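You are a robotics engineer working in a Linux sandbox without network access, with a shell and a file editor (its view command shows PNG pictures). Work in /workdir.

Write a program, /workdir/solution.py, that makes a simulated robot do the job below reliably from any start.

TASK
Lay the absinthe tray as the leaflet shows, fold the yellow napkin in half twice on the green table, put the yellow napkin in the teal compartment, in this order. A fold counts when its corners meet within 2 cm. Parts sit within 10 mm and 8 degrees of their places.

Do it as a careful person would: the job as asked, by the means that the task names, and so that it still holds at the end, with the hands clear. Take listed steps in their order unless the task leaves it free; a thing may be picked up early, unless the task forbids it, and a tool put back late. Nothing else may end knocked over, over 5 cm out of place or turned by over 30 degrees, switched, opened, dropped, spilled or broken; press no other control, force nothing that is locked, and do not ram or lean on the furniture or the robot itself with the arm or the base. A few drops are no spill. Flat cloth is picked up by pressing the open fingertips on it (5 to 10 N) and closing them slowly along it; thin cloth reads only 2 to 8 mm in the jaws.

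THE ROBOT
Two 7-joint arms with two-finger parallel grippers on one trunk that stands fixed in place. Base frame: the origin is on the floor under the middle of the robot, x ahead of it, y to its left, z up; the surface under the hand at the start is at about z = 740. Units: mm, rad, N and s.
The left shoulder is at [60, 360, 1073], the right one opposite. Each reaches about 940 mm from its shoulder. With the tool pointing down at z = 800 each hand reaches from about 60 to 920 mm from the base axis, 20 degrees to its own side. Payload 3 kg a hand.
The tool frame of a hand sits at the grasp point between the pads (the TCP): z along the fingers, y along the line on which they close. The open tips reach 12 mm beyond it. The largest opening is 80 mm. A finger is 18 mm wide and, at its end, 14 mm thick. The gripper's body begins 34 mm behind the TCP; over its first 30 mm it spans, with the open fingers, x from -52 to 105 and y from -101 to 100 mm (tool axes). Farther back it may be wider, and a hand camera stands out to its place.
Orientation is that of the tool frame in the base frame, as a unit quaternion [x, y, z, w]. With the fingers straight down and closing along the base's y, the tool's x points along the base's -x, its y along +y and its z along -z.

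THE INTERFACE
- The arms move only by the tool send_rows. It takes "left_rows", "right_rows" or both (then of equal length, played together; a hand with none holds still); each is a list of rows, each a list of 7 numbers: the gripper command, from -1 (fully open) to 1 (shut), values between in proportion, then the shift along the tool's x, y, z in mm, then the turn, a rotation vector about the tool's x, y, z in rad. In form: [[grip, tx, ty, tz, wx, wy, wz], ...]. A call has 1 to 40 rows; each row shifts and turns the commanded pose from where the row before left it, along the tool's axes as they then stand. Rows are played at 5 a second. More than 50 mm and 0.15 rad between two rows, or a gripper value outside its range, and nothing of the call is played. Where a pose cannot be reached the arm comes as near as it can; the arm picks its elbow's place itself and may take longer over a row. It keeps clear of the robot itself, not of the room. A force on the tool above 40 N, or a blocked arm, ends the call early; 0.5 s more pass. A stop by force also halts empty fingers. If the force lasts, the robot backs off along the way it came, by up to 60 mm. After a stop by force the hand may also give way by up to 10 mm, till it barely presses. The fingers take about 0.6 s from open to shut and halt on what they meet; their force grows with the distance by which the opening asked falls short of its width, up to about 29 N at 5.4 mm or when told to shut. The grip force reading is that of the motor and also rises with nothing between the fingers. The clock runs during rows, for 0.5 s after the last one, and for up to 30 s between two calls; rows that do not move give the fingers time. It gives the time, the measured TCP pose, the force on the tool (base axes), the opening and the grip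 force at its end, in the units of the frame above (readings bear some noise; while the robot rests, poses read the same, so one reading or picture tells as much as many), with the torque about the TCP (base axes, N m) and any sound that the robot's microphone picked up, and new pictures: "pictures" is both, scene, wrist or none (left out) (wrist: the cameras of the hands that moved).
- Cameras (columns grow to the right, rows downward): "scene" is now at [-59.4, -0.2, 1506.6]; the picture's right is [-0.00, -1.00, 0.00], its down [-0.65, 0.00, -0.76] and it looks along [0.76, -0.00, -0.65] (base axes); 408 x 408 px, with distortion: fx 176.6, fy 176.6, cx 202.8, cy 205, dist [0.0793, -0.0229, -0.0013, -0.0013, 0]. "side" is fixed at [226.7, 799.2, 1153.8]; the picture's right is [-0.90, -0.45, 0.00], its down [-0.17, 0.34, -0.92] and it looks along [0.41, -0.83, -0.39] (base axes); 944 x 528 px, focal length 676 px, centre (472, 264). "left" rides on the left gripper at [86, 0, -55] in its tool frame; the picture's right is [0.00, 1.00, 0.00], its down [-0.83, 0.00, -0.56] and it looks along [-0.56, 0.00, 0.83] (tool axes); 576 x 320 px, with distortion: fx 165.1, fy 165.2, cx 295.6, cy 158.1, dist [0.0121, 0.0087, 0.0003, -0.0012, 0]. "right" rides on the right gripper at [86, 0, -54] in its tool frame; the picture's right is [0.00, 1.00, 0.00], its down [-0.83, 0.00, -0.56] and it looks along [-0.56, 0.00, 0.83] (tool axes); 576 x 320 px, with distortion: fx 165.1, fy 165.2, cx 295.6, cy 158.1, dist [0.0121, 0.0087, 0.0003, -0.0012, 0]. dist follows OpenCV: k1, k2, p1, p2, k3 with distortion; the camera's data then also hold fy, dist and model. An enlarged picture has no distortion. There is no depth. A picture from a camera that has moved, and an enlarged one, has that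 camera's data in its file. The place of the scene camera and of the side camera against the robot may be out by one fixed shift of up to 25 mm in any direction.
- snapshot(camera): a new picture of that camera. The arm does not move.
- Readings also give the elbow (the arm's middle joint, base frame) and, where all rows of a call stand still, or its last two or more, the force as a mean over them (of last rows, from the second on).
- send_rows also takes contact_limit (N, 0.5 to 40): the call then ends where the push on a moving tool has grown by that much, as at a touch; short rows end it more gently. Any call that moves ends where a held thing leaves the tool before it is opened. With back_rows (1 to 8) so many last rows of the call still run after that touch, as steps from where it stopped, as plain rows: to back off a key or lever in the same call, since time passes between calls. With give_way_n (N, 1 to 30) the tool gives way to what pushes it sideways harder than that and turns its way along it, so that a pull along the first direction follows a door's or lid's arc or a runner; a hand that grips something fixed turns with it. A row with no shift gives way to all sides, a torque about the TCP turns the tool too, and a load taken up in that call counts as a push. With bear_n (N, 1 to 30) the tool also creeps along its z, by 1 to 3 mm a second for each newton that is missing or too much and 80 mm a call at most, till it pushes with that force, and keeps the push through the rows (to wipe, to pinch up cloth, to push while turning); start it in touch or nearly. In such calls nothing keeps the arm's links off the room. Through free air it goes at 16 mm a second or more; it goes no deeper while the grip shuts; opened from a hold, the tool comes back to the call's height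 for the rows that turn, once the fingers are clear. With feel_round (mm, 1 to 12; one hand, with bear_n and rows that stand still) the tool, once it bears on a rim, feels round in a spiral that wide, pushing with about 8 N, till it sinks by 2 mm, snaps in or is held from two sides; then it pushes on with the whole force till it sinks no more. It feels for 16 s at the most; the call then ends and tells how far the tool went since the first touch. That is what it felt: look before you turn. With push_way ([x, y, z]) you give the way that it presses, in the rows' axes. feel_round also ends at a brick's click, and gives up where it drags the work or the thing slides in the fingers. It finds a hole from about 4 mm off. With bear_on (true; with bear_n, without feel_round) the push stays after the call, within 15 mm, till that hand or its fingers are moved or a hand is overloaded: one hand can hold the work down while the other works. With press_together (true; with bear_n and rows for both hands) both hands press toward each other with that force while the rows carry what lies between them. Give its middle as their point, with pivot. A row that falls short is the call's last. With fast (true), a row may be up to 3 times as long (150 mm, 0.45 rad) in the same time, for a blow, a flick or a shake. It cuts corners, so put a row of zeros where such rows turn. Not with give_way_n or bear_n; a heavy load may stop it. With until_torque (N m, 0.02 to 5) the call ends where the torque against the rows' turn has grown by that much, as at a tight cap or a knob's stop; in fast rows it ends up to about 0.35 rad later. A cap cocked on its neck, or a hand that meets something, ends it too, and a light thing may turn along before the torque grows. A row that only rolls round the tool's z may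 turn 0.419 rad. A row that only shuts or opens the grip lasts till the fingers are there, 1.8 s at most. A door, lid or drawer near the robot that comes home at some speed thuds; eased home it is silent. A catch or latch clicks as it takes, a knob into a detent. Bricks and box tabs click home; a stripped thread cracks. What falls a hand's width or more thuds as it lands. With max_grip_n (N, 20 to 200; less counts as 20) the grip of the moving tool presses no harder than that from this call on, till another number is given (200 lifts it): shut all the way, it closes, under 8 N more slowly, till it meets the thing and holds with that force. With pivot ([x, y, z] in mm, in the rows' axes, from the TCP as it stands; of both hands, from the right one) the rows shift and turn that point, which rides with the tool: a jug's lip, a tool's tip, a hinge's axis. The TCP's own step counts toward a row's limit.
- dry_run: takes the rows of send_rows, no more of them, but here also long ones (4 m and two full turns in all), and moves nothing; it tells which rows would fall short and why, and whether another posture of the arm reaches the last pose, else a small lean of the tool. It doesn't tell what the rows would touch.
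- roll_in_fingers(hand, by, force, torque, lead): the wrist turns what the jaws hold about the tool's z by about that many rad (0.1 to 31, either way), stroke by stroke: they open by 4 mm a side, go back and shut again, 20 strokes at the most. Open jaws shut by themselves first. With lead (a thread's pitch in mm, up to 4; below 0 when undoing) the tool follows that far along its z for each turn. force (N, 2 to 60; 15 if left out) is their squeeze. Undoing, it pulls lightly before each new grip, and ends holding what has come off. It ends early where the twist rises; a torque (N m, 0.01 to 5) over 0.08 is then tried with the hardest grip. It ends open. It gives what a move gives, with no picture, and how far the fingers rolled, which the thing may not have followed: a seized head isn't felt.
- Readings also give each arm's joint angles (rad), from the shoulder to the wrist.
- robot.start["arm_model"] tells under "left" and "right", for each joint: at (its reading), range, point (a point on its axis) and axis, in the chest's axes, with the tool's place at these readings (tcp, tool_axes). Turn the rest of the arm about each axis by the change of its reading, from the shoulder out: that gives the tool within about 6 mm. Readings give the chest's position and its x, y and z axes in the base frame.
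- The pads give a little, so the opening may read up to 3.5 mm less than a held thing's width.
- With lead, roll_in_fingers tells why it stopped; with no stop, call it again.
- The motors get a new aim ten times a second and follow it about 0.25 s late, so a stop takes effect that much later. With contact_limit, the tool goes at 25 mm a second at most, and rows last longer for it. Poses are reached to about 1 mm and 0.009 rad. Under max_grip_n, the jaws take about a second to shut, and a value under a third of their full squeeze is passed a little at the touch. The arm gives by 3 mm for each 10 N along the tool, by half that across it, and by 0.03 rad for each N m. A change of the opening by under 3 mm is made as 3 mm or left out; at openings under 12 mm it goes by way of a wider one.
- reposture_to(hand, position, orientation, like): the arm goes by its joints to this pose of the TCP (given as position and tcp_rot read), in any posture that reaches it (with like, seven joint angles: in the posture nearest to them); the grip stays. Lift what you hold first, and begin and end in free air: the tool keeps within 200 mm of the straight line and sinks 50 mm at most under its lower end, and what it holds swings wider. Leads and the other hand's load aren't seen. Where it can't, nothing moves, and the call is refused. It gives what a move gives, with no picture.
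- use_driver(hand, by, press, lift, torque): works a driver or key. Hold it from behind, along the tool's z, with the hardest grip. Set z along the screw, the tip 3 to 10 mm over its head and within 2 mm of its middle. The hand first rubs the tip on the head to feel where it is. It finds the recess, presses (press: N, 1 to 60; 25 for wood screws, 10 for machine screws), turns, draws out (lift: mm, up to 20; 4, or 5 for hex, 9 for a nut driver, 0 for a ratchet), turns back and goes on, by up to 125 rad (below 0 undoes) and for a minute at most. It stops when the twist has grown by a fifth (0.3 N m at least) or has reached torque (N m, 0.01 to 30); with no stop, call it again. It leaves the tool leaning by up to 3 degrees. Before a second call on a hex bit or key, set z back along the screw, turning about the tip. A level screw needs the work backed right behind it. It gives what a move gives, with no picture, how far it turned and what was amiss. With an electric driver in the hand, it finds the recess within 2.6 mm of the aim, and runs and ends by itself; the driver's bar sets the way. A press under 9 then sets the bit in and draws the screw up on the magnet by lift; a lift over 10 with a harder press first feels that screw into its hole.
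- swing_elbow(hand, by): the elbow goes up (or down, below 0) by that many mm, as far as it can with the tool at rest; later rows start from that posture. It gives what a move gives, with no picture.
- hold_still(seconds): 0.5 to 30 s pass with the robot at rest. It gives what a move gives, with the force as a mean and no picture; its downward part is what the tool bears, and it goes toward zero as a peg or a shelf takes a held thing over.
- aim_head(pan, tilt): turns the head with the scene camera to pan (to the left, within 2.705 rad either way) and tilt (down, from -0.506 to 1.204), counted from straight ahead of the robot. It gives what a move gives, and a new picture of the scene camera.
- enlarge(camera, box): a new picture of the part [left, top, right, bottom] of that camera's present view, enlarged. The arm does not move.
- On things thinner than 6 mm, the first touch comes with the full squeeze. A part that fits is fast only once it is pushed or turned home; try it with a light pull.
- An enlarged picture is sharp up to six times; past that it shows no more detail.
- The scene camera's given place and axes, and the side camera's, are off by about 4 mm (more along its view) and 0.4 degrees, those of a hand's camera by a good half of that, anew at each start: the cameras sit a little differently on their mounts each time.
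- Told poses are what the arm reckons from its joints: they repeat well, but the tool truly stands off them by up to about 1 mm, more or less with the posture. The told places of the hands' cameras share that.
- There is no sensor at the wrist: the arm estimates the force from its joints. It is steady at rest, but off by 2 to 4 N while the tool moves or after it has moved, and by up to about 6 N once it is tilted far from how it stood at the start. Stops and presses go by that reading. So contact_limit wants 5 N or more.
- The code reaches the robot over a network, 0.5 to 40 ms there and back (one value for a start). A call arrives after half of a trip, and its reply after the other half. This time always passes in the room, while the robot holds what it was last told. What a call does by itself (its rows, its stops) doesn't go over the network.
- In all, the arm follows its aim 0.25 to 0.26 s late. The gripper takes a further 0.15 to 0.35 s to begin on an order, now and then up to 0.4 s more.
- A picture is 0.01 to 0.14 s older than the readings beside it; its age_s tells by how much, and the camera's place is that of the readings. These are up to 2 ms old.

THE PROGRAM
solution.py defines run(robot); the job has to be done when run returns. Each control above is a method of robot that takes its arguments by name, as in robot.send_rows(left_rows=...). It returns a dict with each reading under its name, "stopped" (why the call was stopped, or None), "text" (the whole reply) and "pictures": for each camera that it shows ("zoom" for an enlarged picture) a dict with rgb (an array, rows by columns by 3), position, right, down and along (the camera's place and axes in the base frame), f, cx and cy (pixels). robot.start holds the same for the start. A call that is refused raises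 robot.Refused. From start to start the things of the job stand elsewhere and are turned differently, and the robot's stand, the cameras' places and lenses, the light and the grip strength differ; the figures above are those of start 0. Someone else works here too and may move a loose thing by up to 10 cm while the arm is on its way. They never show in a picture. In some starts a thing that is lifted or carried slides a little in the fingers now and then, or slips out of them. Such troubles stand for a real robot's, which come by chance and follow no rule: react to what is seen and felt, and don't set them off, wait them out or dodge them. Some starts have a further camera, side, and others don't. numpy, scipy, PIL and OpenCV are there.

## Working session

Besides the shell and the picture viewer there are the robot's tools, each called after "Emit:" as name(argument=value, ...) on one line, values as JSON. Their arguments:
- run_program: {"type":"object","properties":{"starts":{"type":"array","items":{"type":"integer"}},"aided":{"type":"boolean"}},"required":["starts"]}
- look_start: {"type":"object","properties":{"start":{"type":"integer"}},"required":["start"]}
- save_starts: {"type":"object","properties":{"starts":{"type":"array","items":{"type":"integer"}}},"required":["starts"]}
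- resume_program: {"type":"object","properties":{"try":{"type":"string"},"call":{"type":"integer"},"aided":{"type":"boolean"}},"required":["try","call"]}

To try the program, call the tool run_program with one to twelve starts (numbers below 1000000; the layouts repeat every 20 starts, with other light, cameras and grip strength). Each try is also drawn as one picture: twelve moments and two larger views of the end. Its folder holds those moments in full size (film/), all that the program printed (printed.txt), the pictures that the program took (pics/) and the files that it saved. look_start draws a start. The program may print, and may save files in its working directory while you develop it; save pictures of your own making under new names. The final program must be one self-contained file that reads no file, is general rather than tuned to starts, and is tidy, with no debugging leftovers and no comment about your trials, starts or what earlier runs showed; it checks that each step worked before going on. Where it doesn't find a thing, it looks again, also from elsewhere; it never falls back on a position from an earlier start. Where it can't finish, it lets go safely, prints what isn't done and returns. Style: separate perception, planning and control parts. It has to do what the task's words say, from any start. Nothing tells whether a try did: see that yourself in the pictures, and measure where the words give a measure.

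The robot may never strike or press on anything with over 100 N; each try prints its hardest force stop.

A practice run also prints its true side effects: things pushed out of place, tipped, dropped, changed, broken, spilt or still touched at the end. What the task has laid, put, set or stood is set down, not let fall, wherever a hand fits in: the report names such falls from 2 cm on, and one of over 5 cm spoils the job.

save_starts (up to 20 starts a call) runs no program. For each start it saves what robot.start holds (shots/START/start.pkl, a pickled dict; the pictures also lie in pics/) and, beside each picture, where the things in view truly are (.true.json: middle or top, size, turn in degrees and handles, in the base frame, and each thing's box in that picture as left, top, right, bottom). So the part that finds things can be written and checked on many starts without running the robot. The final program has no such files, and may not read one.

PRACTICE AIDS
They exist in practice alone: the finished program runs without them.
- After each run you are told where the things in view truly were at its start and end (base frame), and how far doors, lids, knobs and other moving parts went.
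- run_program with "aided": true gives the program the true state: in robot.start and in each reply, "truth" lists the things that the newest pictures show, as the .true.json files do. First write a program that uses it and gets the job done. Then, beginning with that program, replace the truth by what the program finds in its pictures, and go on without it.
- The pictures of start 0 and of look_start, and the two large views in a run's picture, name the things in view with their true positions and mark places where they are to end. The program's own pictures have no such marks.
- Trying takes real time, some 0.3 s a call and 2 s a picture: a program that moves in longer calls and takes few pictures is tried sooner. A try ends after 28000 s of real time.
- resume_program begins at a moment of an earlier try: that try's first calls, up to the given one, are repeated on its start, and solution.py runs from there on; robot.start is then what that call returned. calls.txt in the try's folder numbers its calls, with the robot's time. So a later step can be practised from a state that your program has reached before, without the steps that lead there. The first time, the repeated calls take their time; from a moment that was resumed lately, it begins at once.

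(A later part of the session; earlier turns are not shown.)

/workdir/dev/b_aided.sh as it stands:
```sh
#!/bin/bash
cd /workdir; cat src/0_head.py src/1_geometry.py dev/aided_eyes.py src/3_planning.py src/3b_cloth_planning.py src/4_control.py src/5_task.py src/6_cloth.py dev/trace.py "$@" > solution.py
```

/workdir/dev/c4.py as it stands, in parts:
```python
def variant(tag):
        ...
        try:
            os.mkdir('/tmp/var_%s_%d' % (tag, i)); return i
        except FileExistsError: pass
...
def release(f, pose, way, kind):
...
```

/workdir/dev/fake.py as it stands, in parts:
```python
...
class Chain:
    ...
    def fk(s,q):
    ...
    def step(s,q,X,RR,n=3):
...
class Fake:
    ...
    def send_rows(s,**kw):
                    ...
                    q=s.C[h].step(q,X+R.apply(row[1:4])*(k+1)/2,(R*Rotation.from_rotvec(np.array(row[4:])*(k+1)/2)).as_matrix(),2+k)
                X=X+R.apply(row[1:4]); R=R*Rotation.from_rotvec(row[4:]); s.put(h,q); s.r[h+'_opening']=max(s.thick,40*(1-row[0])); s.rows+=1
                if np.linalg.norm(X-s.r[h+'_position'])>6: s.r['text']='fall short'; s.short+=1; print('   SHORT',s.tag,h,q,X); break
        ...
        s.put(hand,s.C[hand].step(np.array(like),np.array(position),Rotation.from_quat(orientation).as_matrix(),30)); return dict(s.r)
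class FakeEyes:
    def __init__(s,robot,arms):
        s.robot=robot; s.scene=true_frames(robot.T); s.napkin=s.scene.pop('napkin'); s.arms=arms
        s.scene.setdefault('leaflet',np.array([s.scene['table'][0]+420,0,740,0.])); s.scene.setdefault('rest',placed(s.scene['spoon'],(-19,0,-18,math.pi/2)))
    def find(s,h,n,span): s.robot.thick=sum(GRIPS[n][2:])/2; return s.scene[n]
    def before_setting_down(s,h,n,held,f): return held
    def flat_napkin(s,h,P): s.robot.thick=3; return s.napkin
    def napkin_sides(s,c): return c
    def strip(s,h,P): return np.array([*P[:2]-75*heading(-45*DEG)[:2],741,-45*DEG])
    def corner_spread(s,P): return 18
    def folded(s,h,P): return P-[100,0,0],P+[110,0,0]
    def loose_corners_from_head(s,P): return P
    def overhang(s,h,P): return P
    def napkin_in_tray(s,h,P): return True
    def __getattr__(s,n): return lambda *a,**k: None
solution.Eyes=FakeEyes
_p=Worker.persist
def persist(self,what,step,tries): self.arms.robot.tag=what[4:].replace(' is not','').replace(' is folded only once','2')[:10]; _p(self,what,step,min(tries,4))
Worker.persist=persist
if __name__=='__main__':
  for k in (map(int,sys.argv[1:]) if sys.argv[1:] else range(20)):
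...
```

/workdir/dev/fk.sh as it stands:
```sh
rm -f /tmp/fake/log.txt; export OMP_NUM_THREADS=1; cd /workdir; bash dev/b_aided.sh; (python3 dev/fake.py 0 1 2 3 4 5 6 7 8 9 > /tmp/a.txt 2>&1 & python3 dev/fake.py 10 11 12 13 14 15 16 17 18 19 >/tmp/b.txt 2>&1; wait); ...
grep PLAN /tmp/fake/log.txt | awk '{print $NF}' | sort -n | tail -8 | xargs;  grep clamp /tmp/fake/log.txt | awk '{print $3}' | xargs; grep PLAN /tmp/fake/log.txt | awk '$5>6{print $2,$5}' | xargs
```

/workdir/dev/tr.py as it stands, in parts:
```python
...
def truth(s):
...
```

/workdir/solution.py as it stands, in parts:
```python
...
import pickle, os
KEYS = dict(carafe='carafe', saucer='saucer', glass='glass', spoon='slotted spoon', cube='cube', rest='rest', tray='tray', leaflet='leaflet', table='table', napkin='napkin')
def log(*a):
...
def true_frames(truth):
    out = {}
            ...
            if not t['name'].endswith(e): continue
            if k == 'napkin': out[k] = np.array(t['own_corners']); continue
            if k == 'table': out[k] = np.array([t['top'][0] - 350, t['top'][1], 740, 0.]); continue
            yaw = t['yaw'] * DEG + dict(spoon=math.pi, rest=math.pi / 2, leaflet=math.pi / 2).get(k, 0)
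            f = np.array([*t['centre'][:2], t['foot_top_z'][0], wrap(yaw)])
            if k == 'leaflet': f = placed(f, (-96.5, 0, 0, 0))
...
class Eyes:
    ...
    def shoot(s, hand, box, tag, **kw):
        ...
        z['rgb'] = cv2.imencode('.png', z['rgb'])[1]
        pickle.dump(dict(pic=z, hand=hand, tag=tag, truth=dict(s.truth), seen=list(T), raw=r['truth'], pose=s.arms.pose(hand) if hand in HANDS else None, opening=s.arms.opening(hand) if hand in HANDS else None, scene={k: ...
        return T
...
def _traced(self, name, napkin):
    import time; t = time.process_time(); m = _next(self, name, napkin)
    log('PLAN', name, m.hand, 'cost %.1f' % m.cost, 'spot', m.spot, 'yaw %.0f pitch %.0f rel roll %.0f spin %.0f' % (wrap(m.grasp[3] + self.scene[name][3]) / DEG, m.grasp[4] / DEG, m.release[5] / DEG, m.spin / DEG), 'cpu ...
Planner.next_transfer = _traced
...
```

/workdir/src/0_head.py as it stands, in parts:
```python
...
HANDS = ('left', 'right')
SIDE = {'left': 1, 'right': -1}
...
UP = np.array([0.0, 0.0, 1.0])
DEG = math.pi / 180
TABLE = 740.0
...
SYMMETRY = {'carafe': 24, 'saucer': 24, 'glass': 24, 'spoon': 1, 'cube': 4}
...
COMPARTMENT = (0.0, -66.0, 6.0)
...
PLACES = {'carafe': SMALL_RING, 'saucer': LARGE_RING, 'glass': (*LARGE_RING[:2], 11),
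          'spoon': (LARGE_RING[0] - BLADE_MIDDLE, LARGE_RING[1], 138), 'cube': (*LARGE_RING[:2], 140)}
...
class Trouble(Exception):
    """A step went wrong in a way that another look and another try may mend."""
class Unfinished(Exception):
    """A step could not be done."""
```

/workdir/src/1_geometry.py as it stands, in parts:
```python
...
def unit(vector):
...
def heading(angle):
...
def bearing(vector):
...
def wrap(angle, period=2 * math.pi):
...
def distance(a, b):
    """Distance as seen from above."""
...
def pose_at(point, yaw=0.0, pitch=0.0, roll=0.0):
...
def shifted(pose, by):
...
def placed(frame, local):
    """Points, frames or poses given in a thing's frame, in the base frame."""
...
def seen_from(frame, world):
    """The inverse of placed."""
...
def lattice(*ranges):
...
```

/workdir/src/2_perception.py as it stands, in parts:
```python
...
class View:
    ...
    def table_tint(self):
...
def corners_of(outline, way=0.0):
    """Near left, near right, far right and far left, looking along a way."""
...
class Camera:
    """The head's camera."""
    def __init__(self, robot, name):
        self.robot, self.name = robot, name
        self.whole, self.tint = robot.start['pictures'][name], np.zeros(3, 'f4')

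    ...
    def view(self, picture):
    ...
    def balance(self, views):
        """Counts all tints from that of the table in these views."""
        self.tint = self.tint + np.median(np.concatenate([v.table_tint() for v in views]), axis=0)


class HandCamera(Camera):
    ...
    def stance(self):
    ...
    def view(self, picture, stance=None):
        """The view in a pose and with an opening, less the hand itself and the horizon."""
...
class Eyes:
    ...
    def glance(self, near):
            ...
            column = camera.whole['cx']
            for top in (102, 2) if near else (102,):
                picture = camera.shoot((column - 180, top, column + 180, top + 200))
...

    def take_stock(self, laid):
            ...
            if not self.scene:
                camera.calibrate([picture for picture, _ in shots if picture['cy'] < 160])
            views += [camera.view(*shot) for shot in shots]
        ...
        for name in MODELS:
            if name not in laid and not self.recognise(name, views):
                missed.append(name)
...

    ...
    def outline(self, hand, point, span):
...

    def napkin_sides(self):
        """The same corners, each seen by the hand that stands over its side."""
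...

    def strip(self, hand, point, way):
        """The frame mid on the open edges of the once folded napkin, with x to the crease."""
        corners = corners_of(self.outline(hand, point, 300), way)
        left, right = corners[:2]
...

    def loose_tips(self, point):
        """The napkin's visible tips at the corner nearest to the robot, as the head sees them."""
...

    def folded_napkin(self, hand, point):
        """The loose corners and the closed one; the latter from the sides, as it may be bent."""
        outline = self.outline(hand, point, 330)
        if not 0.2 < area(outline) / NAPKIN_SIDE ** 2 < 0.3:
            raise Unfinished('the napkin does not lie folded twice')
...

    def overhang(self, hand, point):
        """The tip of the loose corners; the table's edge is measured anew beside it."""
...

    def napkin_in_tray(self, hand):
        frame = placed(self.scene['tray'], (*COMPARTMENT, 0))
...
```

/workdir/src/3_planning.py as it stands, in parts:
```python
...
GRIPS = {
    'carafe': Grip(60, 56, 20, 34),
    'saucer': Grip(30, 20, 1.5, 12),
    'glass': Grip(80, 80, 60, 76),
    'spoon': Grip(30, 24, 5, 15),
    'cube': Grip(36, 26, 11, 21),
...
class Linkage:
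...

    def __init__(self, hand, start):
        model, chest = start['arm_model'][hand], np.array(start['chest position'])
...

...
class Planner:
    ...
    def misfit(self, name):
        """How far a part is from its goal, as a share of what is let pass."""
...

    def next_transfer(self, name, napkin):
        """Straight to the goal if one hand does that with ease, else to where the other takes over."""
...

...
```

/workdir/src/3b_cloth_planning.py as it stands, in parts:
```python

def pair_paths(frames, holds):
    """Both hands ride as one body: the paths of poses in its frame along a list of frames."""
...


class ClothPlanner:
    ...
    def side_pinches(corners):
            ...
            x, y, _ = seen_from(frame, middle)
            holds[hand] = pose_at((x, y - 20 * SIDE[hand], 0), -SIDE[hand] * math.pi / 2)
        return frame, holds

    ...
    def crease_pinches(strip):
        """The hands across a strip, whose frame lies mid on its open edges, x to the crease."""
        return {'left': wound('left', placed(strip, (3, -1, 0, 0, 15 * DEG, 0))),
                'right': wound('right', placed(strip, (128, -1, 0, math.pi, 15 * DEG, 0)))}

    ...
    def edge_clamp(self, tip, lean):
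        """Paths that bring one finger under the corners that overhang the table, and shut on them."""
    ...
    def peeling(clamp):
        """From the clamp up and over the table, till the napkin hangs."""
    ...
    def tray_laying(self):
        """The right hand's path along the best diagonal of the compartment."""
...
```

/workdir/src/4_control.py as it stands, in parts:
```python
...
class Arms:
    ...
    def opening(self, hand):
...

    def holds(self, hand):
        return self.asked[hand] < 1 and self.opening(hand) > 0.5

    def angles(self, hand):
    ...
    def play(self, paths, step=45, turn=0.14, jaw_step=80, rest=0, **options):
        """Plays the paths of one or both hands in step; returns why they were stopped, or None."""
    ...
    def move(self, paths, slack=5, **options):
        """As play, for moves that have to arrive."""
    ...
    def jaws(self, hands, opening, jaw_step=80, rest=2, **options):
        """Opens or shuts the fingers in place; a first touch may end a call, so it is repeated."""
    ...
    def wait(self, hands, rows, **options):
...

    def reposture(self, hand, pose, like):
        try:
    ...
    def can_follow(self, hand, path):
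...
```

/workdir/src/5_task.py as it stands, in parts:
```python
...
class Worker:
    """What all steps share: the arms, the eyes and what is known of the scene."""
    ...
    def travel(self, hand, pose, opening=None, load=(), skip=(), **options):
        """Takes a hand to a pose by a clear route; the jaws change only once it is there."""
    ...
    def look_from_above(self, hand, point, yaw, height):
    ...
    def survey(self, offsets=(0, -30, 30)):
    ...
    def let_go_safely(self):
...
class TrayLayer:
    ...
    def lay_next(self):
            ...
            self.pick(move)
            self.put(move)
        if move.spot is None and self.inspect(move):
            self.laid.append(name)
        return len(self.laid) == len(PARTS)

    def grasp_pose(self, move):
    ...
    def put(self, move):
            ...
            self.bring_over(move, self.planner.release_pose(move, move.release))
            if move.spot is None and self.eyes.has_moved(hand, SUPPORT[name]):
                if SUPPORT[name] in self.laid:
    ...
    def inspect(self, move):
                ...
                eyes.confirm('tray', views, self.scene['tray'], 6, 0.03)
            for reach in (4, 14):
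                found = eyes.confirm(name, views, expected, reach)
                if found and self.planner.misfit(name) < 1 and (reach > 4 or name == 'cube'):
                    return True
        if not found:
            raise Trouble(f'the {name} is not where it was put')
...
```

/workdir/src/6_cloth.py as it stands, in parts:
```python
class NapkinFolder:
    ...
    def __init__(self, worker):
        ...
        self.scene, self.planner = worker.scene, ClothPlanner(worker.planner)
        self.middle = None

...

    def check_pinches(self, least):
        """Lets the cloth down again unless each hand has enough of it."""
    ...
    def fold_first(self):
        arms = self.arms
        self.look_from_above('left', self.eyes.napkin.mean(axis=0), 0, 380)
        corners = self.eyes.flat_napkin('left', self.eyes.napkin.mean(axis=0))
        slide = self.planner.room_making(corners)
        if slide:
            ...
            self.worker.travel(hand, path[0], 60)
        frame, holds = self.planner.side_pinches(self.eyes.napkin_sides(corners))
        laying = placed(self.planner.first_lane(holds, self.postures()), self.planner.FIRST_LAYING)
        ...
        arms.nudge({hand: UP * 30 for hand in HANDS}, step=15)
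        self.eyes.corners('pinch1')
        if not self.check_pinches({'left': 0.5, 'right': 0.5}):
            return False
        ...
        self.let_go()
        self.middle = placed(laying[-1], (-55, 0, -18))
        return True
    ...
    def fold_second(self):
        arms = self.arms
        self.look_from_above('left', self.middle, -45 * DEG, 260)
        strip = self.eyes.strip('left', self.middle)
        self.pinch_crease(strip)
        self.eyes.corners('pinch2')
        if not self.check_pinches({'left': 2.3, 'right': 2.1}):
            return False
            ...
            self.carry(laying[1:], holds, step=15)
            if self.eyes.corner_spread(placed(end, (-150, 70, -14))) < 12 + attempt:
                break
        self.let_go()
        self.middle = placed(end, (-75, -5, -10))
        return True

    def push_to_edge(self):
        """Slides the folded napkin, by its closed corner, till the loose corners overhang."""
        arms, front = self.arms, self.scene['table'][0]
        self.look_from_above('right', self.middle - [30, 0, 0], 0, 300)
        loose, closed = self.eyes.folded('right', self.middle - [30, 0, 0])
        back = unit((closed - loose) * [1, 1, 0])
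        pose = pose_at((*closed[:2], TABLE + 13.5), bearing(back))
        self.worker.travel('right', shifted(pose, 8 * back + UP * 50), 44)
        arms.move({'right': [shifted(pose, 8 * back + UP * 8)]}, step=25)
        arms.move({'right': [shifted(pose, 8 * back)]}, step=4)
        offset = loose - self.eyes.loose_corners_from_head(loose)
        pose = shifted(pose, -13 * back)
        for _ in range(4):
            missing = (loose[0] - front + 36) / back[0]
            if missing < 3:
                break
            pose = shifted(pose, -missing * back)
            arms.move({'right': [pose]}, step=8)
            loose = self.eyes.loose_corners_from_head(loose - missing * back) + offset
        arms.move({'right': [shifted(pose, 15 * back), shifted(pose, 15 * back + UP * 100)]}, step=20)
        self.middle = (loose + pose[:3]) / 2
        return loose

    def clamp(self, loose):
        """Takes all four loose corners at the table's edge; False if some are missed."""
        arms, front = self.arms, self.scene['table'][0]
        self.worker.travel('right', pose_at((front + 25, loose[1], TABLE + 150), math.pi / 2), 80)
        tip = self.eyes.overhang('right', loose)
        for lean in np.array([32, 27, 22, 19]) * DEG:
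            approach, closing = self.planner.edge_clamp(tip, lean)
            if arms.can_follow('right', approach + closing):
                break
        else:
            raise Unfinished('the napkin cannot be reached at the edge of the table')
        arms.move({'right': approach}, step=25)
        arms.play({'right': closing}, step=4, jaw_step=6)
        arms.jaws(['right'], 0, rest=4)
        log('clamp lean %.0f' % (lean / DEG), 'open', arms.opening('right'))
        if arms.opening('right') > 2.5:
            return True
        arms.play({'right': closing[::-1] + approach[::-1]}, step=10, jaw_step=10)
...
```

```bash
cd /workdir && python3 - <<'E'
def sub(f,*pairs):
    s=open(f).read()
    for a,b in pairs:
        assert a in s,(f,a); s=s.replace(a,b,1)
    open(f,'w').write(s)
sub('src/5_task.py',("""            self.put(move)
        if move.spot is None and self.inspect(move):
""","""            self.put(move)
            if move.spot is not None:
                return False
        if self.inspect(move):
"""),("""            for reach in (4, 14):
                found = eyes.confirm(name, views, expected, reach)
                if found and self.planner.misfit(name) < 1 and (reach > 4 or name == 'cube'):
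                    return True
""","""            found = eyes.confirm(name, views, expected, 4 if name == 'cube' and not turn else 14)
            if found and self.planner.misfit(name) < 1:
                return True
"""))
sub('src/2_perception.py',("(102, 2) if near","(2, 102) if near"),("[picture for picture, _ in shots if picture['cy'] < 160]","[picture for picture, _ in shots[1:]]"),
("self.tint = self.tint + np.median(np.concatenate([v.table_tint() for v in views]), axis=0)","self.tint = np.median(np.concatenate([view.table_tint() for view in views]), axis=0)"))
sub('src/3b_cloth_planning.py',("holds[hand] = pose_at((x, y - 20 * SIDE[hand], 0)","holds[hand] = pose_at((x - FIRST_BIAS[hand], y - 20 * SIDE[hand], 0)"),
("(3, -1, 0, 0, 15","(3, SECOND_BIAS[0], 0, 0, 15"),("(128, -1, 0,","(128, SECOND_BIAS[1], 0,"),
("def pair_paths","FIRST_BIAS = {'left': 4, 'right': 2}\nSECOND_BIAS = [-3, -3]\n\n\ndef pair_paths"))
s=open('src/6_cloth.py').read()
a=s.index("        self.middle = None"); b=s.index("    def holds(")
s=s[:a]+'''
    def look_at_napkin(self, hand, yaw, height):
        self.worker.look_from_above(hand, self.eyes.napkin.mean(axis=0), yaw, height)

'''+s[b:]
a=s.index("    def push_to_edge(")
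s=s[:a]+'''    def push_to_edge(self):
        """Slides the folded napkin, by its closed corner, till the loose corners overhang."""
        arms, aim = self.arms, self.scene['table'][0] - 36
        self.look_at_napkin('right', 0, 300)
        loose, closed = self.eyes.folded_napkin('right')
        if loose[0] < aim + 6:
            return loose
        back = unit(closed - loose)
        pose = pose_at((*closed[:2], TABLE + 13.5), bearing(back))
        self.worker.travel('right', shifted(pose, 8 * back + UP * 50), 44)
        arms.move({'right': [shifted(pose, 8 * back + UP * 8)]}, step=25)
        arms.move({'right': [shifted(pose, 8 * back)]}, step=4)
        offset = loose - self.eyes.loose_tips(loose)[0]
        pose = shifted(pose, -13 * back)
        for most in (300, 25, 10):
            missing = min(most, (loose[0] - aim) / back[0])
            if missing < 3:
                break
            pose, loose = shifted(pose, -missing * back), loose - missing * back
            arms.move({'right': [pose]}, step=8)
            seen = self.eyes.loose_tips(loose)[0] + offset
            if distance(seen, loose) < 40:
                loose = seen
        arms.move({'right': [shifted(pose, 15 * back), shifted(pose, 15 * back + UP * 100)]}, step=20)
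        self.eyes.napkin = np.array([loose, pose[:3]])
        return loose

    def clamp(self, loose):
        """Takes all four loose corners at the table's edge; False if they are missed."""
        arms = self.arms
        lookout = pose_at((self.scene['table'][0] + 25, loose[1], TABLE + 150), math.pi / 2)
        self.worker.travel('right', lookout, 80)
        tip = self.eyes.overhang('right', loose * [1, 1, 0] + UP * (TABLE + 1))
        if tip[0] > self.scene['table'][0] - 25:
            return False
        for lean in np.array([32, 27, 22, 19]) * DEG:
            approach, closing = self.planner.edge_clamp(tip, lean)
            if arms.can_follow('right', approach + closing):
                break
        else:
            raise Trouble('the napkin cannot be reached at the edge of the table')
        arms.move({'right': approach}, step=25)
        arms.play({'right': closing}, step=4, jaw_step=6)
        arms.jaws(['right'], 0, rest=4)
        if arms.opening('right') > 2.5:
            return True
        arms.play({'right': closing[::-1] + approach[::-1]}, step=10, jaw_step=10)
        return False

    def stow(self):
        arms, path = self.arms, self.planner.tray_laying()
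        if not self.clamp(self.push_to_edge()):
            return False
        arms.move({'right': self.planner.peeling(arms.pose('right'))}, step=15, rest=2, slack=15)
        self.worker.travel('right', path[0], load=self.planner.HANGING, step=25)
        arms.wait(['right'], 3)
        if not arms.holds('right'):
            raise Trouble('the napkin has slipped from the fingers')
        arms.move({'right': path[1:]}, step=15, slack=10)
        arms.play({'right': [np.append(path[-1], 76)]}, rest=4)
        arms.play({'right': [shifted(path[-1], UP * 60)]}, step=10)
        self.worker.look_from_above('right', placed(self.scene['tray'], COMPARTMENT), 0, 320)
        if not self.eyes.napkin_in_tray('right'):
            raise Unfinished('the napkin is not seen lying within the compartment')
        return True


def run(robot):
    worker = Worker(robot)
    layer, folder = TrayLayer(worker), NapkinFolder(worker)
    steps = [('laying the tray', layer.lay_next, 40),
             ('the first fold', folder.fold_first, 6),
             ('the second fold', folder.fold_second, 4),
             ('putting the napkin in the teal compartment', folder.stow, 4)]
    try:
        worker.survey()
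        while steps:
            worker.persist(*steps[0][1:])
            steps.pop(0)
    except (Unfinished, robot.Refused) as reason:
        print(f"Not done: {', '.join(step[0] for step in steps)} ({reason})")
    worker.let_go_safely()
'''
open('src/6_cloth.py','w').write(s)
sub('src/6_cloth.py',("""        self.look_from_above('left', self.eyes.napkin.mean(axis=0), 0, 380)
        corners = self.eyes.flat_napkin('left', self.eyes.napkin.mean(axis=0))
""","""        self.look_at_napkin('left', 0, 380)
        corners = self.eyes.flat_napkin('left')
"""),("self.eyes.napkin_sides(corners)","self.eyes.napkin_sides()"),("        self.eyes.corners('pinch1')\n",""),("        self.eyes.corners('pinch2')\n",""),
("self.middle = placed(laying[-1], (-55, 0, -18))","self.eyes.napkin = placed(laying[-1], lattice((-130, 20), (-150, 150), (-18,)))"),
("""        self.look_from_above('left', self.middle, -45 * DEG, 260)
        strip = self.eyes.strip('left', self.middle)
""","""        self.look_at_napkin('left', self.planner.FIRST_WAY, 260)
        strip = self.eyes.strip('left', self.planner.FIRST_WAY)
"""),("""            if self.eyes.corner_spread(placed(end, (-150, 70, -14))) < 12 + attempt:
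""","""            loose = self.eyes.loose_tips(placed(end, (-130, 65, -14)))
            if np.linalg.norm(loose - loose[:, None], axis=-1).max() < 10 + attempt:
"""),("self.middle = placed(end, (-75, -5, -10))","self.eyes.napkin = placed(end, lattice((-135, 15), (-85, 65), (-12,)))"))
sub('src/2_perception.py',("def strip(self, hand, point, way):","def strip(self, hand, way):"),("corners_of(self.outline(hand, point, 300), way)","corners_of(self.outline(hand, self.napkin.mean(axis=0), 300), way)"),
("def folded_napkin(self, hand, point):","def folded_napkin(self, hand):"),("outline = self.outline(hand, point, 330)\n        if not 0.2","outline = self.outline(hand, self.napkin.mean(axis=0), 330)\n        if not 0.2"))
E
cat > dev/trace.py <<'E'

# ---- dev tracing
import pickle, os, time, traceback
KEYS = dict(carafe='carafe', saucer='saucer', glass='glass', spoon='slotted spoon', cube='cube', rest='rest', tray='tray', leaflet='leaflet', table='table', napkin='napkin')
def log(*a):
    open('log.txt', 'a').write(' '.join(np.array2string(x, precision=1, suppress_small=True, separator=',').replace(' ', '').replace('\n', '') if isinstance(x, np.ndarray) else '%.2f' % x if isinstance(x, float) else str(x) for x in a) + '\n')
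def true_frames(truth):
    out = {}
    for t in truth or []:
        for k, e in KEYS.items():
            if not t['name'].endswith(e): continue
            if k == 'napkin': out[k] = np.array(t['own_corners']); out['napkin_c'] = np.array(t['centre']); continue
            if k == 'table': out[k] = np.array([t['top'][0] - 350, t['top'][1], 740, 0.]); continue
            yaw = t['yaw'] * DEG + dict(spoon=math.pi, rest=math.pi / 2, leaflet=math.pi / 2).get(k, 0)
            f = np.array([*t['centre'][:2], t['foot_top_z'][0], wrap(yaw)])
            if k == 'leaflet': f = placed(f, (-96.5, 0, 0, 0))
            out[k] = f
    return out
class DEV: truth = {}; n = 0; w = None; tag = ''; raw = []
def variant(tag):
    for i in range(999):
        try: os.mkdir('/tmp/var_%s_%d' % (tag, i)); return i
        except FileExistsError: pass
def hook(cls, name, before=None, after=None):
    f = getattr(cls, name)
    def g(self, *a, **k):
        if before: before(self, *a, **k)
        t = time.process_time(); r = f(self, *a, **k); DEV.cpu = time.process_time() - t
        if after: after(self, r, *a, **k)
        return r
    setattr(cls, name, g)
def _shoot(self, box):
    r = self.robot.enlarge(camera=self.name, box=list(map(float, box))); z = dict(r['pictures']['zoom']); DEV.raw = r.get('truth') or []; DEV.truth.update(true_frames(DEV.raw))
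    os.makedirs('v', exist_ok=True); z['rgb'] = cv2.imencode('.png', z['rgb'])[1]; hand = self.name in HANDS
    pickle.dump(dict(pic=z, hand=self.name, tag=DEV.tag, truth=dict(DEV.truth), seen=list(true_frames(DEV.raw)), raw=DEV.raw, pose=self.stance()[0] if hand else None, opening=self.stance()[1] if hand else None, scene={k: v.copy() for k, v in DEV.w.scene.items()}), open('v/%03d_%s.pkl' % (DEV.n, DEV.tag), 'wb')); DEV.n += 1
    return r['pictures']['zoom']
Camera.shoot = _shoot
def err(name, f):
    if name not in DEV.truth: return f
    d = f - DEV.truth[name]; d[3] = wrap(d[3], 2 * math.pi / SYMMETRY.get(name, 2 if name == 'rest' else 1)) / DEG * (SYMMETRY.get(name) != 24)
    return d * [1, name != 'table', 1, 1]
def nap(tag, *more):
    if 'napkin' not in DEV.truth: return log('NAP', tag, *more)
    C = DEV.truth['napkin']; L = seen_from([*C.mean(0), bearing(DEV.truth['napkin_c'] - C.mean(0)) + 45 * DEG], C)
    log('NAP', tag, 'S %.1f' % max(np.linalg.norm(a - b) for a in C for b in C), L[[0, 3, 2, 1], :2].round().astype(int), *more)
_locate = locate
def locate(name, *a):
    DEV.m = _locate(name, *a); return DEV.m
def settag(t): return lambda s, *a, **k: setattr(DEV, 'tag', t + ('_' + a[1] if t in ('find', 'hover') else ''))
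for n_, t_ in dict(glance='survey', look_at='find', has_moved='hover', flat_napkin='flat', napkin_sides='side', strip='strip', loose_tips='tips', folded_napkin='folded', overhang='over', napkin_in_tray='end').items(): hook(Eyes, n_, settag(t_))
hook(Worker, '__init__', after=lambda s, r, *a: setattr(DEV, 'w', s))
hook(Eyes, 'confirm', after=lambda s, r, name, views, frame, reach, *a: log('  see' if r else '  MISS', name, len(views), reach, 'fit', DEV.m.fit, 'err', err(name, DEV.m.frame), 'moved %.0f' % distance(frame, DEV.m.frame)))
hook(Eyes, 'recognise', after=lambda s, r, name, views: log('  rec' if r else '  NOTFOUND', name, 'fit', DEV.m.fit, 'err', err(name, s.scene.get(name, DEV.m.frame)), 'cpu', DEV.cpu))
hook(Eyes, 'has_moved', after=lambda s, r, hand, name: log('  HASMOVED' if r else '  stays', name, 'best', DEV.m.fit, err(name, DEV.m.frame), 'open', DEV.w.arms.opening(hand)))
hook(Eyes, 'napkin_sides', after=lambda s, r: log('NAP sides err', (r - DEV.truth.get('napkin', 0))[:, :2]))
hook(Eyes, 'strip', after=lambda s, r, *a: log('NAP strip', r[3] / DEG, seen_from(r, DEV.truth['napkin'])[[0, 3, 2, 1], :2].round().astype(int) if 'napkin' in DEV.truth else ''))
hook(Eyes, 'loose_tips', after=lambda s, r, p: nap('tips', 'seen %.1f' % np.linalg.norm(r - r[:, None], axis=-1).max(), 'n', len(r), 'x-F %.0f' % (r[0, 0] - s.scene['table'][0])))
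hook(Eyes, 'folded_napkin', after=lambda s, r, *a: nap('folded'))
hook(Eyes, 'overhang', after=lambda s, r, *a: nap('over', 'hang %.0f' % (s.scene['table'][0] - r[0]), 'Ferr', err('table', s.scene['table'])[0]))
hook(Eyes, 'napkin_in_tray', after=lambda s, r, *a: nap('end', r, 'centre', (seen_from(DEV.truth['tray'], DEV.truth['napkin_c']) - COMPARTMENT) if 'napkin' in DEV.truth else '', 't', DEV.w.arms.reading['time_s']))
hook(NapkinFolder, 'check_pinches', before=lambda s, *a: log('NAP pinch', s.arms.opening('left'), s.arms.opening('right')))
hook(NapkinFolder, 'clamp', after=lambda s, r, *a: log('NAP clamp', r, s.arms.opening('right'), 'lean %.0f' % (s.arms.pose('right')[5] / DEG), 'F', np.array(s.arms.reading['right_contact_force'])))
hook(Planner, 'next_transfer', after=lambda s, m, name, n: log('PLAN', name, m.hand, 'cost %.1f' % m.cost, 'spot', m.spot, 'yaw %.0f pitch %.0f rel roll %.0f spin %.0f' % (wrap(m.grasp[3] + s.scene[name][3]) / DEG, m.grasp[4] / DEG, m.release[5] / DEG, m.spin / DEG), 'cpu %.1f' % DEV.cpu))
def _played(self, r, paths, **kw):
    for h, p in paths.items():
        e = self.pose(h)[:3] - p[-1][:3]
        if (r or np.linalg.norm(e) > 4) and 'bear_n' not in kw: log('  STOP', h, str(r)[:70], e, self.pose(h), self.angles(h), [t[:150] for t in self.reading['text'].split('\n') if 'short' in t])
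hook(Arms, 'play', after=_played)
hook(Arms, 'reposture', after=lambda s, r, hand, pose, like: r or log('  REFUSED reposture', hand, pose))
def _inspected(s, r, move):
    n = move.name; T = DEV.truth
    e = seen_from(T['tray'], T[n]) - [*PLACES[n], 0] if n in T else np.zeros(4); e[3] = wrap(e[3], 2 * math.pi / SYMMETRY[n]) / DEG * (SYMMETRY[n] < 24)
    log('LAID' if r else 'OFF', n, 'misfit', float(s.planner.misfit(n)), 'true', e, 't', s.arms.reading['time_s'])
hook(TrayLayer, 'inspect', after=_inspected)
hook(ClothPlanner, 'lane', after=lambda s, r, *a: log('LANE F', s.scene['table'][0], r[:2], 'cpu %.1f' % DEV.cpu))
_print = print
def print(*a): _print(*a); log('PRINT', *a)
_run = run
def run(robot):
    try:
        if 'setup' in globals(): setup()
        _run(robot)
    except Exception: log(traceback.format_exc()); print('EXC')
E
cat > dev/b.sh <<'E'
#!/bin/bash
cd /workdir; cat src/0_head.py src/1_geometry.py src/2_perception.py src/3_planning.py src/3b_cloth_planning.py src/4_control.py src/5_task.py src/6_cloth.py "$@" > solution.py
E
python3 - <<'E'
s=open('/workdir/dev/fake.py').read()
a=s.index("class FakeEyes"); b=s.index("if __name__")
s=s[:a]+'''class FakeEyes:
    def __init__(s,robot,arms):
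        s.robot=robot; s.scene=true_frames(robot.T); s.napkin=s.scene.pop('napkin'); s.scene.pop('napkin_c'); s.arms=arms
        s.scene.setdefault('leaflet',np.array([s.scene['table'][0]+420,0,740,0.])); s.scene.setdefault('rest',placed(s.scene['spoon'],(-19,0,-18,math.pi/2)))
    def confirm(s,n,*a):
        if n in GRIPS: s.robot.thick=9.1 if n=='spoon' else sum(GRIPS[n][2:])/2; s.robot.tag=n
        return True
    def flat_napkin(s,h): s.robot.thick=3; s.robot.tag='fold1'; return s.napkin
    def napkin_sides(s): return s.napkin
    def strip(s,h,w): s.robot.tag='fold2'; s.k=0; return np.array([*s.napkin.mean(0)[:2]-75*heading(w)[:2],741,w])
    def loose_tips(s,P): return np.array([P,P+[0,12.5,0]])
    def folded_napkin(s,h): s.robot.tag='stow'; P=s.napkin.mean(0); return P-[105,0,0],P+[105,0,0]
    def overhang(s,h,P): return P
    def napkin_in_tray(s,h): return True
    def __getattr__(s,n): return lambda *a,**k: None
solution.Eyes=FakeEyes
_p=Worker.persist
def persist(self,step,tries): _p(self,step,min(tries,14))
Worker.persist=persist
'''+s[b:]
open('/workdir/dev/fake.py','w').write(s)
s=open('/workdir/dev/fk.sh').read().replace('bash dev/b_aided.sh','bash dev/b.sh dev/trace.py').replace("grep clamp /tmp/fake/log.txt | awk '{print $3}'","grep clamp /tmp/fake/log.txt | awk '{print $6}'")
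open('/workdir/dev/fk.sh','w').write(s)
E
sed -i "s/s.r\[h+'_opening'\]=max(s.thick,40\*(1-row\[0\]))/s.r[h+'_opening']=max(s.thick,40*(1-row[0]))/" dev/fake.py; bash dev/fk.sh
```

```text
Traceback (most recent call last):
  File "/workdir/dev/fake.py", line 77, in <module>
    print(k,'calls',r.calls,'rows',r.rows,'rep',r.rep,'dev %.0f'%getattr(r,'dev',0),' '.join('%s:%.2f(%s)'%(t_[:8].replace(' ','_'),*v) for t_,v in out.items() if v[0]<.4),'j1/3/5 max',np.abs([h[2][[0,2,4]] for h in r.hi
    ~~~~~^^^^^^^^^^^^^^^^^^^^^^^^^^^^^^^^^^^^^^^^^^^^^^^^^^^^^^^^^^^^^^^^^^^^^^^^^^^^^^^^^^^^^^^^^^^^^^^^^^^^^^^^^^^^^^^^^^^^^^^^^^^^^^^^^^^^^^^^^^^^^^^^^^^^^^^^^^^^^^^^^^^^^^^^^^^^^^^^^^^^^^^^^^^^^^^^^^^^^^^^^^^^^^^^^^^
TypeError: print() got an unexpected keyword argument 'flush'
Traceback (most recent call last):
  File "/workdir/dev/fake.py", line 77, in <module>
    print(k,'calls',r.calls,'rows',r.rows,'rep',r.rep,'dev %.0f'%getattr(r,'dev',0),' '.join('%s:%.2f(%s)'%(t_[:8].replace(' ','_'),*v) for t_,v in out.items() if v[0]<.4),'j1/3/5 max',np.abs([h[2][[0,2,4]] for h in r.hi
    ~~~~~^^^^^^^^^^^^^^^^^^^^^^^^^^^^^^^^^^^^^^^^^^^^^^^^^^^^^^^^^^^^^^^^^^^^^^^^^^^^^^^^^^^^^^^^^^^^^^^^^^^^^^^^^^^^^^^^^^^^^^^^^^^^^^^^^^^^^^^^^^^^^^^^^^^^^^^^^^^^^^^^^^^^^^^^^^^^^^^^^^^^^^^^^^^^^^^^^^^^^^^^^^^^^^^^^^^
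TypeError: print() got an unexpected keyword argument 'flush'
0.1 0.1 0.1 0.2 0.2 0.2 0.2 0.2
32 32
saucer 6.1
```

```bash
cd /workdir; ls; ls src dev; wc -l src/*; cat dev/trace.py; cat dev/fk.sh; cat dev/b.sh
```

```text
dev
pics
runs
shots
solution.py
src
start0
dev:
aided_eyes.py
b.sh
b_aided.sh
c1.py
c2.py
c3.py
c4.py
e1.py
e10.py
e11.py
e12.py
e13.py
e14.py
e15.py
e16.py
e17.py
e18.py
e19.py
e2.py
e20.py
e21.py
e22.py
e23.py
e24.py
e25.py
e26.py
e27.py
e28.py
e29.py
e3.py
e30.py
e31.py
e32.py
e33.py
e34.py
e35.py
e36.py
e37.py
e38.py
e4.py
e5.py
e6.py
e7.py
e8.py
e9.py
f2.py
fake.py
fk.sh
geo.py
h1.py
hand.py
k1.py
lib.py
logs.py
mont.py
off.py
p1.py
pk.py
plan_test.py
prof.py
pv.py
run.sh
stat.py
strip.py
t_cl.py
t_find.py
t_head.py
t_head2.py
t_held.py
t_sp.py
t_surv.py
t_surv2.py
tr.py
trace.py
wid.py

src:
0_head.py
1_geometry.py
2_perception.py
3_planning.py
3b_cloth_planning.py
4_control.py
5_task.py
6_cloth.py
   60 src/0_head.py
   98 src/1_geometry.py
  459 src/2_perception.py
  363 src/3_planning.py
  156 src/3b_cloth_planning.py
  109 src/4_control.py
  217 src/5_task.py
  211 src/6_cloth.py
 1673 total

# ---- dev tracing
import pickle, os, time, traceback
KEYS = dict(carafe='carafe', saucer='saucer', glass='glass', spoon='slotted spoon', cube='cube', rest='rest', tray='tray', leaflet='leaflet', table='table', napkin='napkin')
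def log(*a):
    open('log.txt', 'a').write(' '.join(np.array2string(x, precision=1, suppress_small=True, separator=',').replace(' ', '').replace('\n', '') if isinstance(x, np.ndarray) else '%.2f' % x if isinstance(x, float) else str(x) for x in a) + '\n')
def true_frames(truth):
    out = {}
    for t in truth or []:
        for k, e in KEYS.items():
            if not t['name'].endswith(e): continue
            if k == 'napkin': out[k] = np.array(t['own_corners']); out['napkin_c'] = np.array(t['centre']); continue
            if k == 'table': out[k] = np.array([t['top'][0] - 350, t['top'][1], 740, 0.]); continue
            yaw = t['yaw'] * DEG + dict(spoon=math.pi, rest=math.pi / 2, leaflet=math.pi / 2).get(k, 0)
            f = np.array([*t['centre'][:2], t['foot_top_z'][0], wrap(yaw)])
            if k == 'leaflet': f = placed(f, (-96.5, 0, 0, 0))
            out[k] = f
    return out
class DEV: truth = {}; n = 0; w = None; tag = ''; raw = []
def variant(tag):
    for i in range(999):
        try: os.mkdir('/tmp/var_%s_%d' % (tag, i)); return i
        except FileExistsError: pass
def hook(cls, name, before=None, after=None):
    f = getattr(cls, name)
    def g(self, *a, **k):
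        if before: before(self, *a, **k)
        t = time.process_time(); r = f(self, *a, **k); DEV.cpu = time.process_time() - t
        if after: after(self, r, *a, **k)
        return r
    setattr(cls, name, g)
def _shoot(self, box):
    r = self.robot.enlarge(camera=self.name, box=list(map(float, box))); z = dict(r['pictures']['zoom']); DEV.raw = r.get('truth') or []; DEV.truth.update(true_frames(DEV.raw))
    os.makedirs('v', exist_ok=True); z['rgb'] = cv2.imencode('.png', z['rgb'])[1]; hand = self.name in HANDS
    pickle.dump(dict(pic=z, hand=self.name, tag=DEV.tag, truth=dict(DEV.truth), seen=list(true_frames(DEV.raw)), raw=DEV.raw, pose=self.stance()[0] if hand else None, opening=self.stance()[1] if hand else None, scene={k: v.copy() for k, v in DEV.w.scene.items()}), open('v/%03d_%s.pkl' % (DEV.n, DEV.tag), 'wb')); DEV.n += 1
    return r['pictures']['zoom']
Camera.shoot = _shoot
def err(name, f):
    if name not in DEV.truth: return f
    d = f - DEV.truth[name]; d[3] = wrap(d[3], 2 * math.pi / SYMMETRY.get(name, 2 if name == 'rest' else 1)) / DEG * (SYMMETRY.get(name) != 24)
    return d * [1, name != 'table', 1, 1]
def nap(tag, *more):
    if 'napkin' not in DEV.truth: return log('NAP', tag, *more)
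    C = DEV.truth['napkin']; L = seen_from([*C.mean(0), bearing(DEV.truth['napkin_c'] - C.mean(0)) + 45 * DEG], C)
    log('NAP', tag, 'S %.1f' % max(np.linalg.norm(a - b) for a in C for b in C), L[[0, 3, 2, 1], :2].round().astype(int), *more)
_locate = locate
def locate(name, *a):
    DEV.m = _locate(name, *a); return DEV.m
def settag(t): return lambda s, *a, **k: setattr(DEV, 'tag', t + ('_' + a[1] if t in ('find', 'hover') else ''))
for n_, t_ in dict(glance='survey', look_at='find', has_moved='hover', flat_napkin='flat', napkin_sides='side', strip='strip', loose_tips='tips', folded_napkin='folded', overhang='over', napkin_in_tray='end').items(): hook(Eyes, n_, settag(t_))
hook(Worker, '__init__', after=lambda s, r, *a: setattr(DEV, 'w', s))
hook(Eyes, 'confirm', after=lambda s, r, name, views, frame, reach, *a: log('  see' if r else '  MISS', name, len(views), reach, 'fit', DEV.m.fit, 'err', err(name, DEV.m.frame), 'moved %.0f' % distance(frame, DEV.m.frame)))
hook(Eyes, 'recognise', after=lambda s, r, name, views: log('  rec' if r else '  NOTFOUND', name, 'fit', DEV.m.fit, 'err', err(name, s.scene.get(name, DEV.m.frame)), 'cpu', DEV.cpu))
hook(Eyes, 'has_moved', after=lambda s, r, hand, name: log('  HASMOVED' if r else '  stays', name, 'best', DEV.m.fit, err(name, DEV.m.frame), 'open', DEV.w.arms.opening(hand)))
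hook(Eyes, 'napkin_sides', after=lambda s, r: log('NAP sides err', (r - DEV.truth.get('napkin', 0))[:, :2]))
hook(Eyes, 'strip', after=lambda s, r, *a: log('NAP strip', r[3] / DEG, seen_from(r, DEV.truth['napkin'])[[0, 3, 2, 1], :2].round().astype(int) if 'napkin' in DEV.truth else ''))
hook(Eyes, 'loose_tips', after=lambda s, r, p: nap('tips', 'seen %.1f' % np.linalg.norm(r - r[:, None], axis=-1).max(), 'n', len(r), 'x-F %.0f' % (r[0, 0] - s.scene['table'][0])))
hook(Eyes, 'folded_napkin', after=lambda s, r, *a: nap('folded'))
hook(Eyes, 'overhang', after=lambda s, r, *a: nap('over', 'hang %.0f' % (s.scene['table'][0] - r[0]), 'Ferr', err('table', s.scene['table'])[0]))
hook(Eyes, 'napkin_in_tray', after=lambda s, r, *a: nap('end', r, 'centre', (seen_from(DEV.truth['tray'], DEV.truth['napkin_c']) - COMPARTMENT) if 'napkin' in DEV.truth else '', 't', DEV.w.arms.reading['time_s']))
hook(NapkinFolder, 'check_pinches', before=lambda s, *a: log('NAP pinch', s.arms.opening('left'), s.arms.opening('right')))
hook(NapkinFolder, 'clamp', after=lambda s, r, *a: log('NAP clamp', r, s.arms.opening('right'), 'lean %.0f' % (s.arms.pose('right')[5] / DEG), 'F', np.array(s.arms.reading['right_contact_force'])))
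hook(Planner, 'next_transfer', after=lambda s, m, name, n: log('PLAN', name, m.hand, 'cost %.1f' % m.cost, 'spot', m.spot, 'yaw %.0f pitch %.0f rel roll %.0f spin %.0f' % (wrap(m.grasp[3] + s.scene[name][3]) / DEG, m.grasp[4] / DEG, m.release[5] / DEG, m.spin / DEG), 'cpu %.1f' % DEV.cpu))
def _played(self, r, paths, **kw):
    for h, p in paths.items():
        e = self.pose(h)[:3] - p[-1][:3]
        if (r or np.linalg.norm(e) > 4) and 'bear_n' not in kw: log('  STOP', h, str(r)[:70], e, self.pose(h), self.angles(h), [t[:150] for t in self.reading['text'].split('\n') if 'short' in t])
hook(Arms, 'play', after=_played)
hook(Arms, 'reposture', after=lambda s, r, hand, pose, like: r or log('  REFUSED reposture', hand, pose))
def _inspected(s, r, move):
    n = move.name; T = DEV.truth
    e = seen_from(T['tray'], T[n]) - [*PLACES[n], 0] if n in T else np.zeros(4); e[3] = wrap(e[3], 2 * math.pi / SYMMETRY[n]) / DEG * (SYMMETRY[n] < 24)
    log('LAID' if r else 'OFF', n, 'misfit', float(s.planner.misfit(n)), 'true', e, 't', s.arms.reading['time_s'])
hook(TrayLayer, 'inspect', after=_inspected)
hook(ClothPlanner, 'lane', after=lambda s, r, *a: log('LANE F', s.scene['table'][0], r[:2], 'cpu %.1f' % DEV.cpu))
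_print = print
def print(*a): _print(*a); log('PRINT', *a)
_run = run
def run(robot):
    try:
        if 'setup' in globals(): setup()
        _run(robot)
    except Exception: log(traceback.format_exc()); print('EXC')
rm -f /tmp/fake/log.txt; export OMP_NUM_THREADS=1; cd /workdir; bash dev/b.sh dev/trace.py; (python3 dev/fake.py 0 1 2 3 4 5 6 7 8 9 > /tmp/a.txt 2>&1 & python3 dev/fake.py 10 11 12 13 14 15 16 17 18 19 >/tmp/b.txt 2>&1; wait); cat /tmp/a.txt /tmp/b.txt | awk '/SHORT/{n++; if(n>2) next} !/SHORT|looking/{n=0} !/looking/{print}' | cut -c1-220
grep PLAN /tmp/fake/log.txt | awk '{print $NF}' | sort -n | tail -8 | xargs;  grep clamp /tmp/fake/log.txt | awk '{print $6}' | xargs; grep PLAN /tmp/fake/log.txt | awk '$5>6{print $2,$5}' | xargs
#!/bin/bash
cd /workdir; cat src/0_head.py src/1_geometry.py src/2_perception.py src/3_planning.py src/3b_cloth_planning.py src/4_control.py src/5_task.py src/6_cloth.py "$@" > solution.py
```

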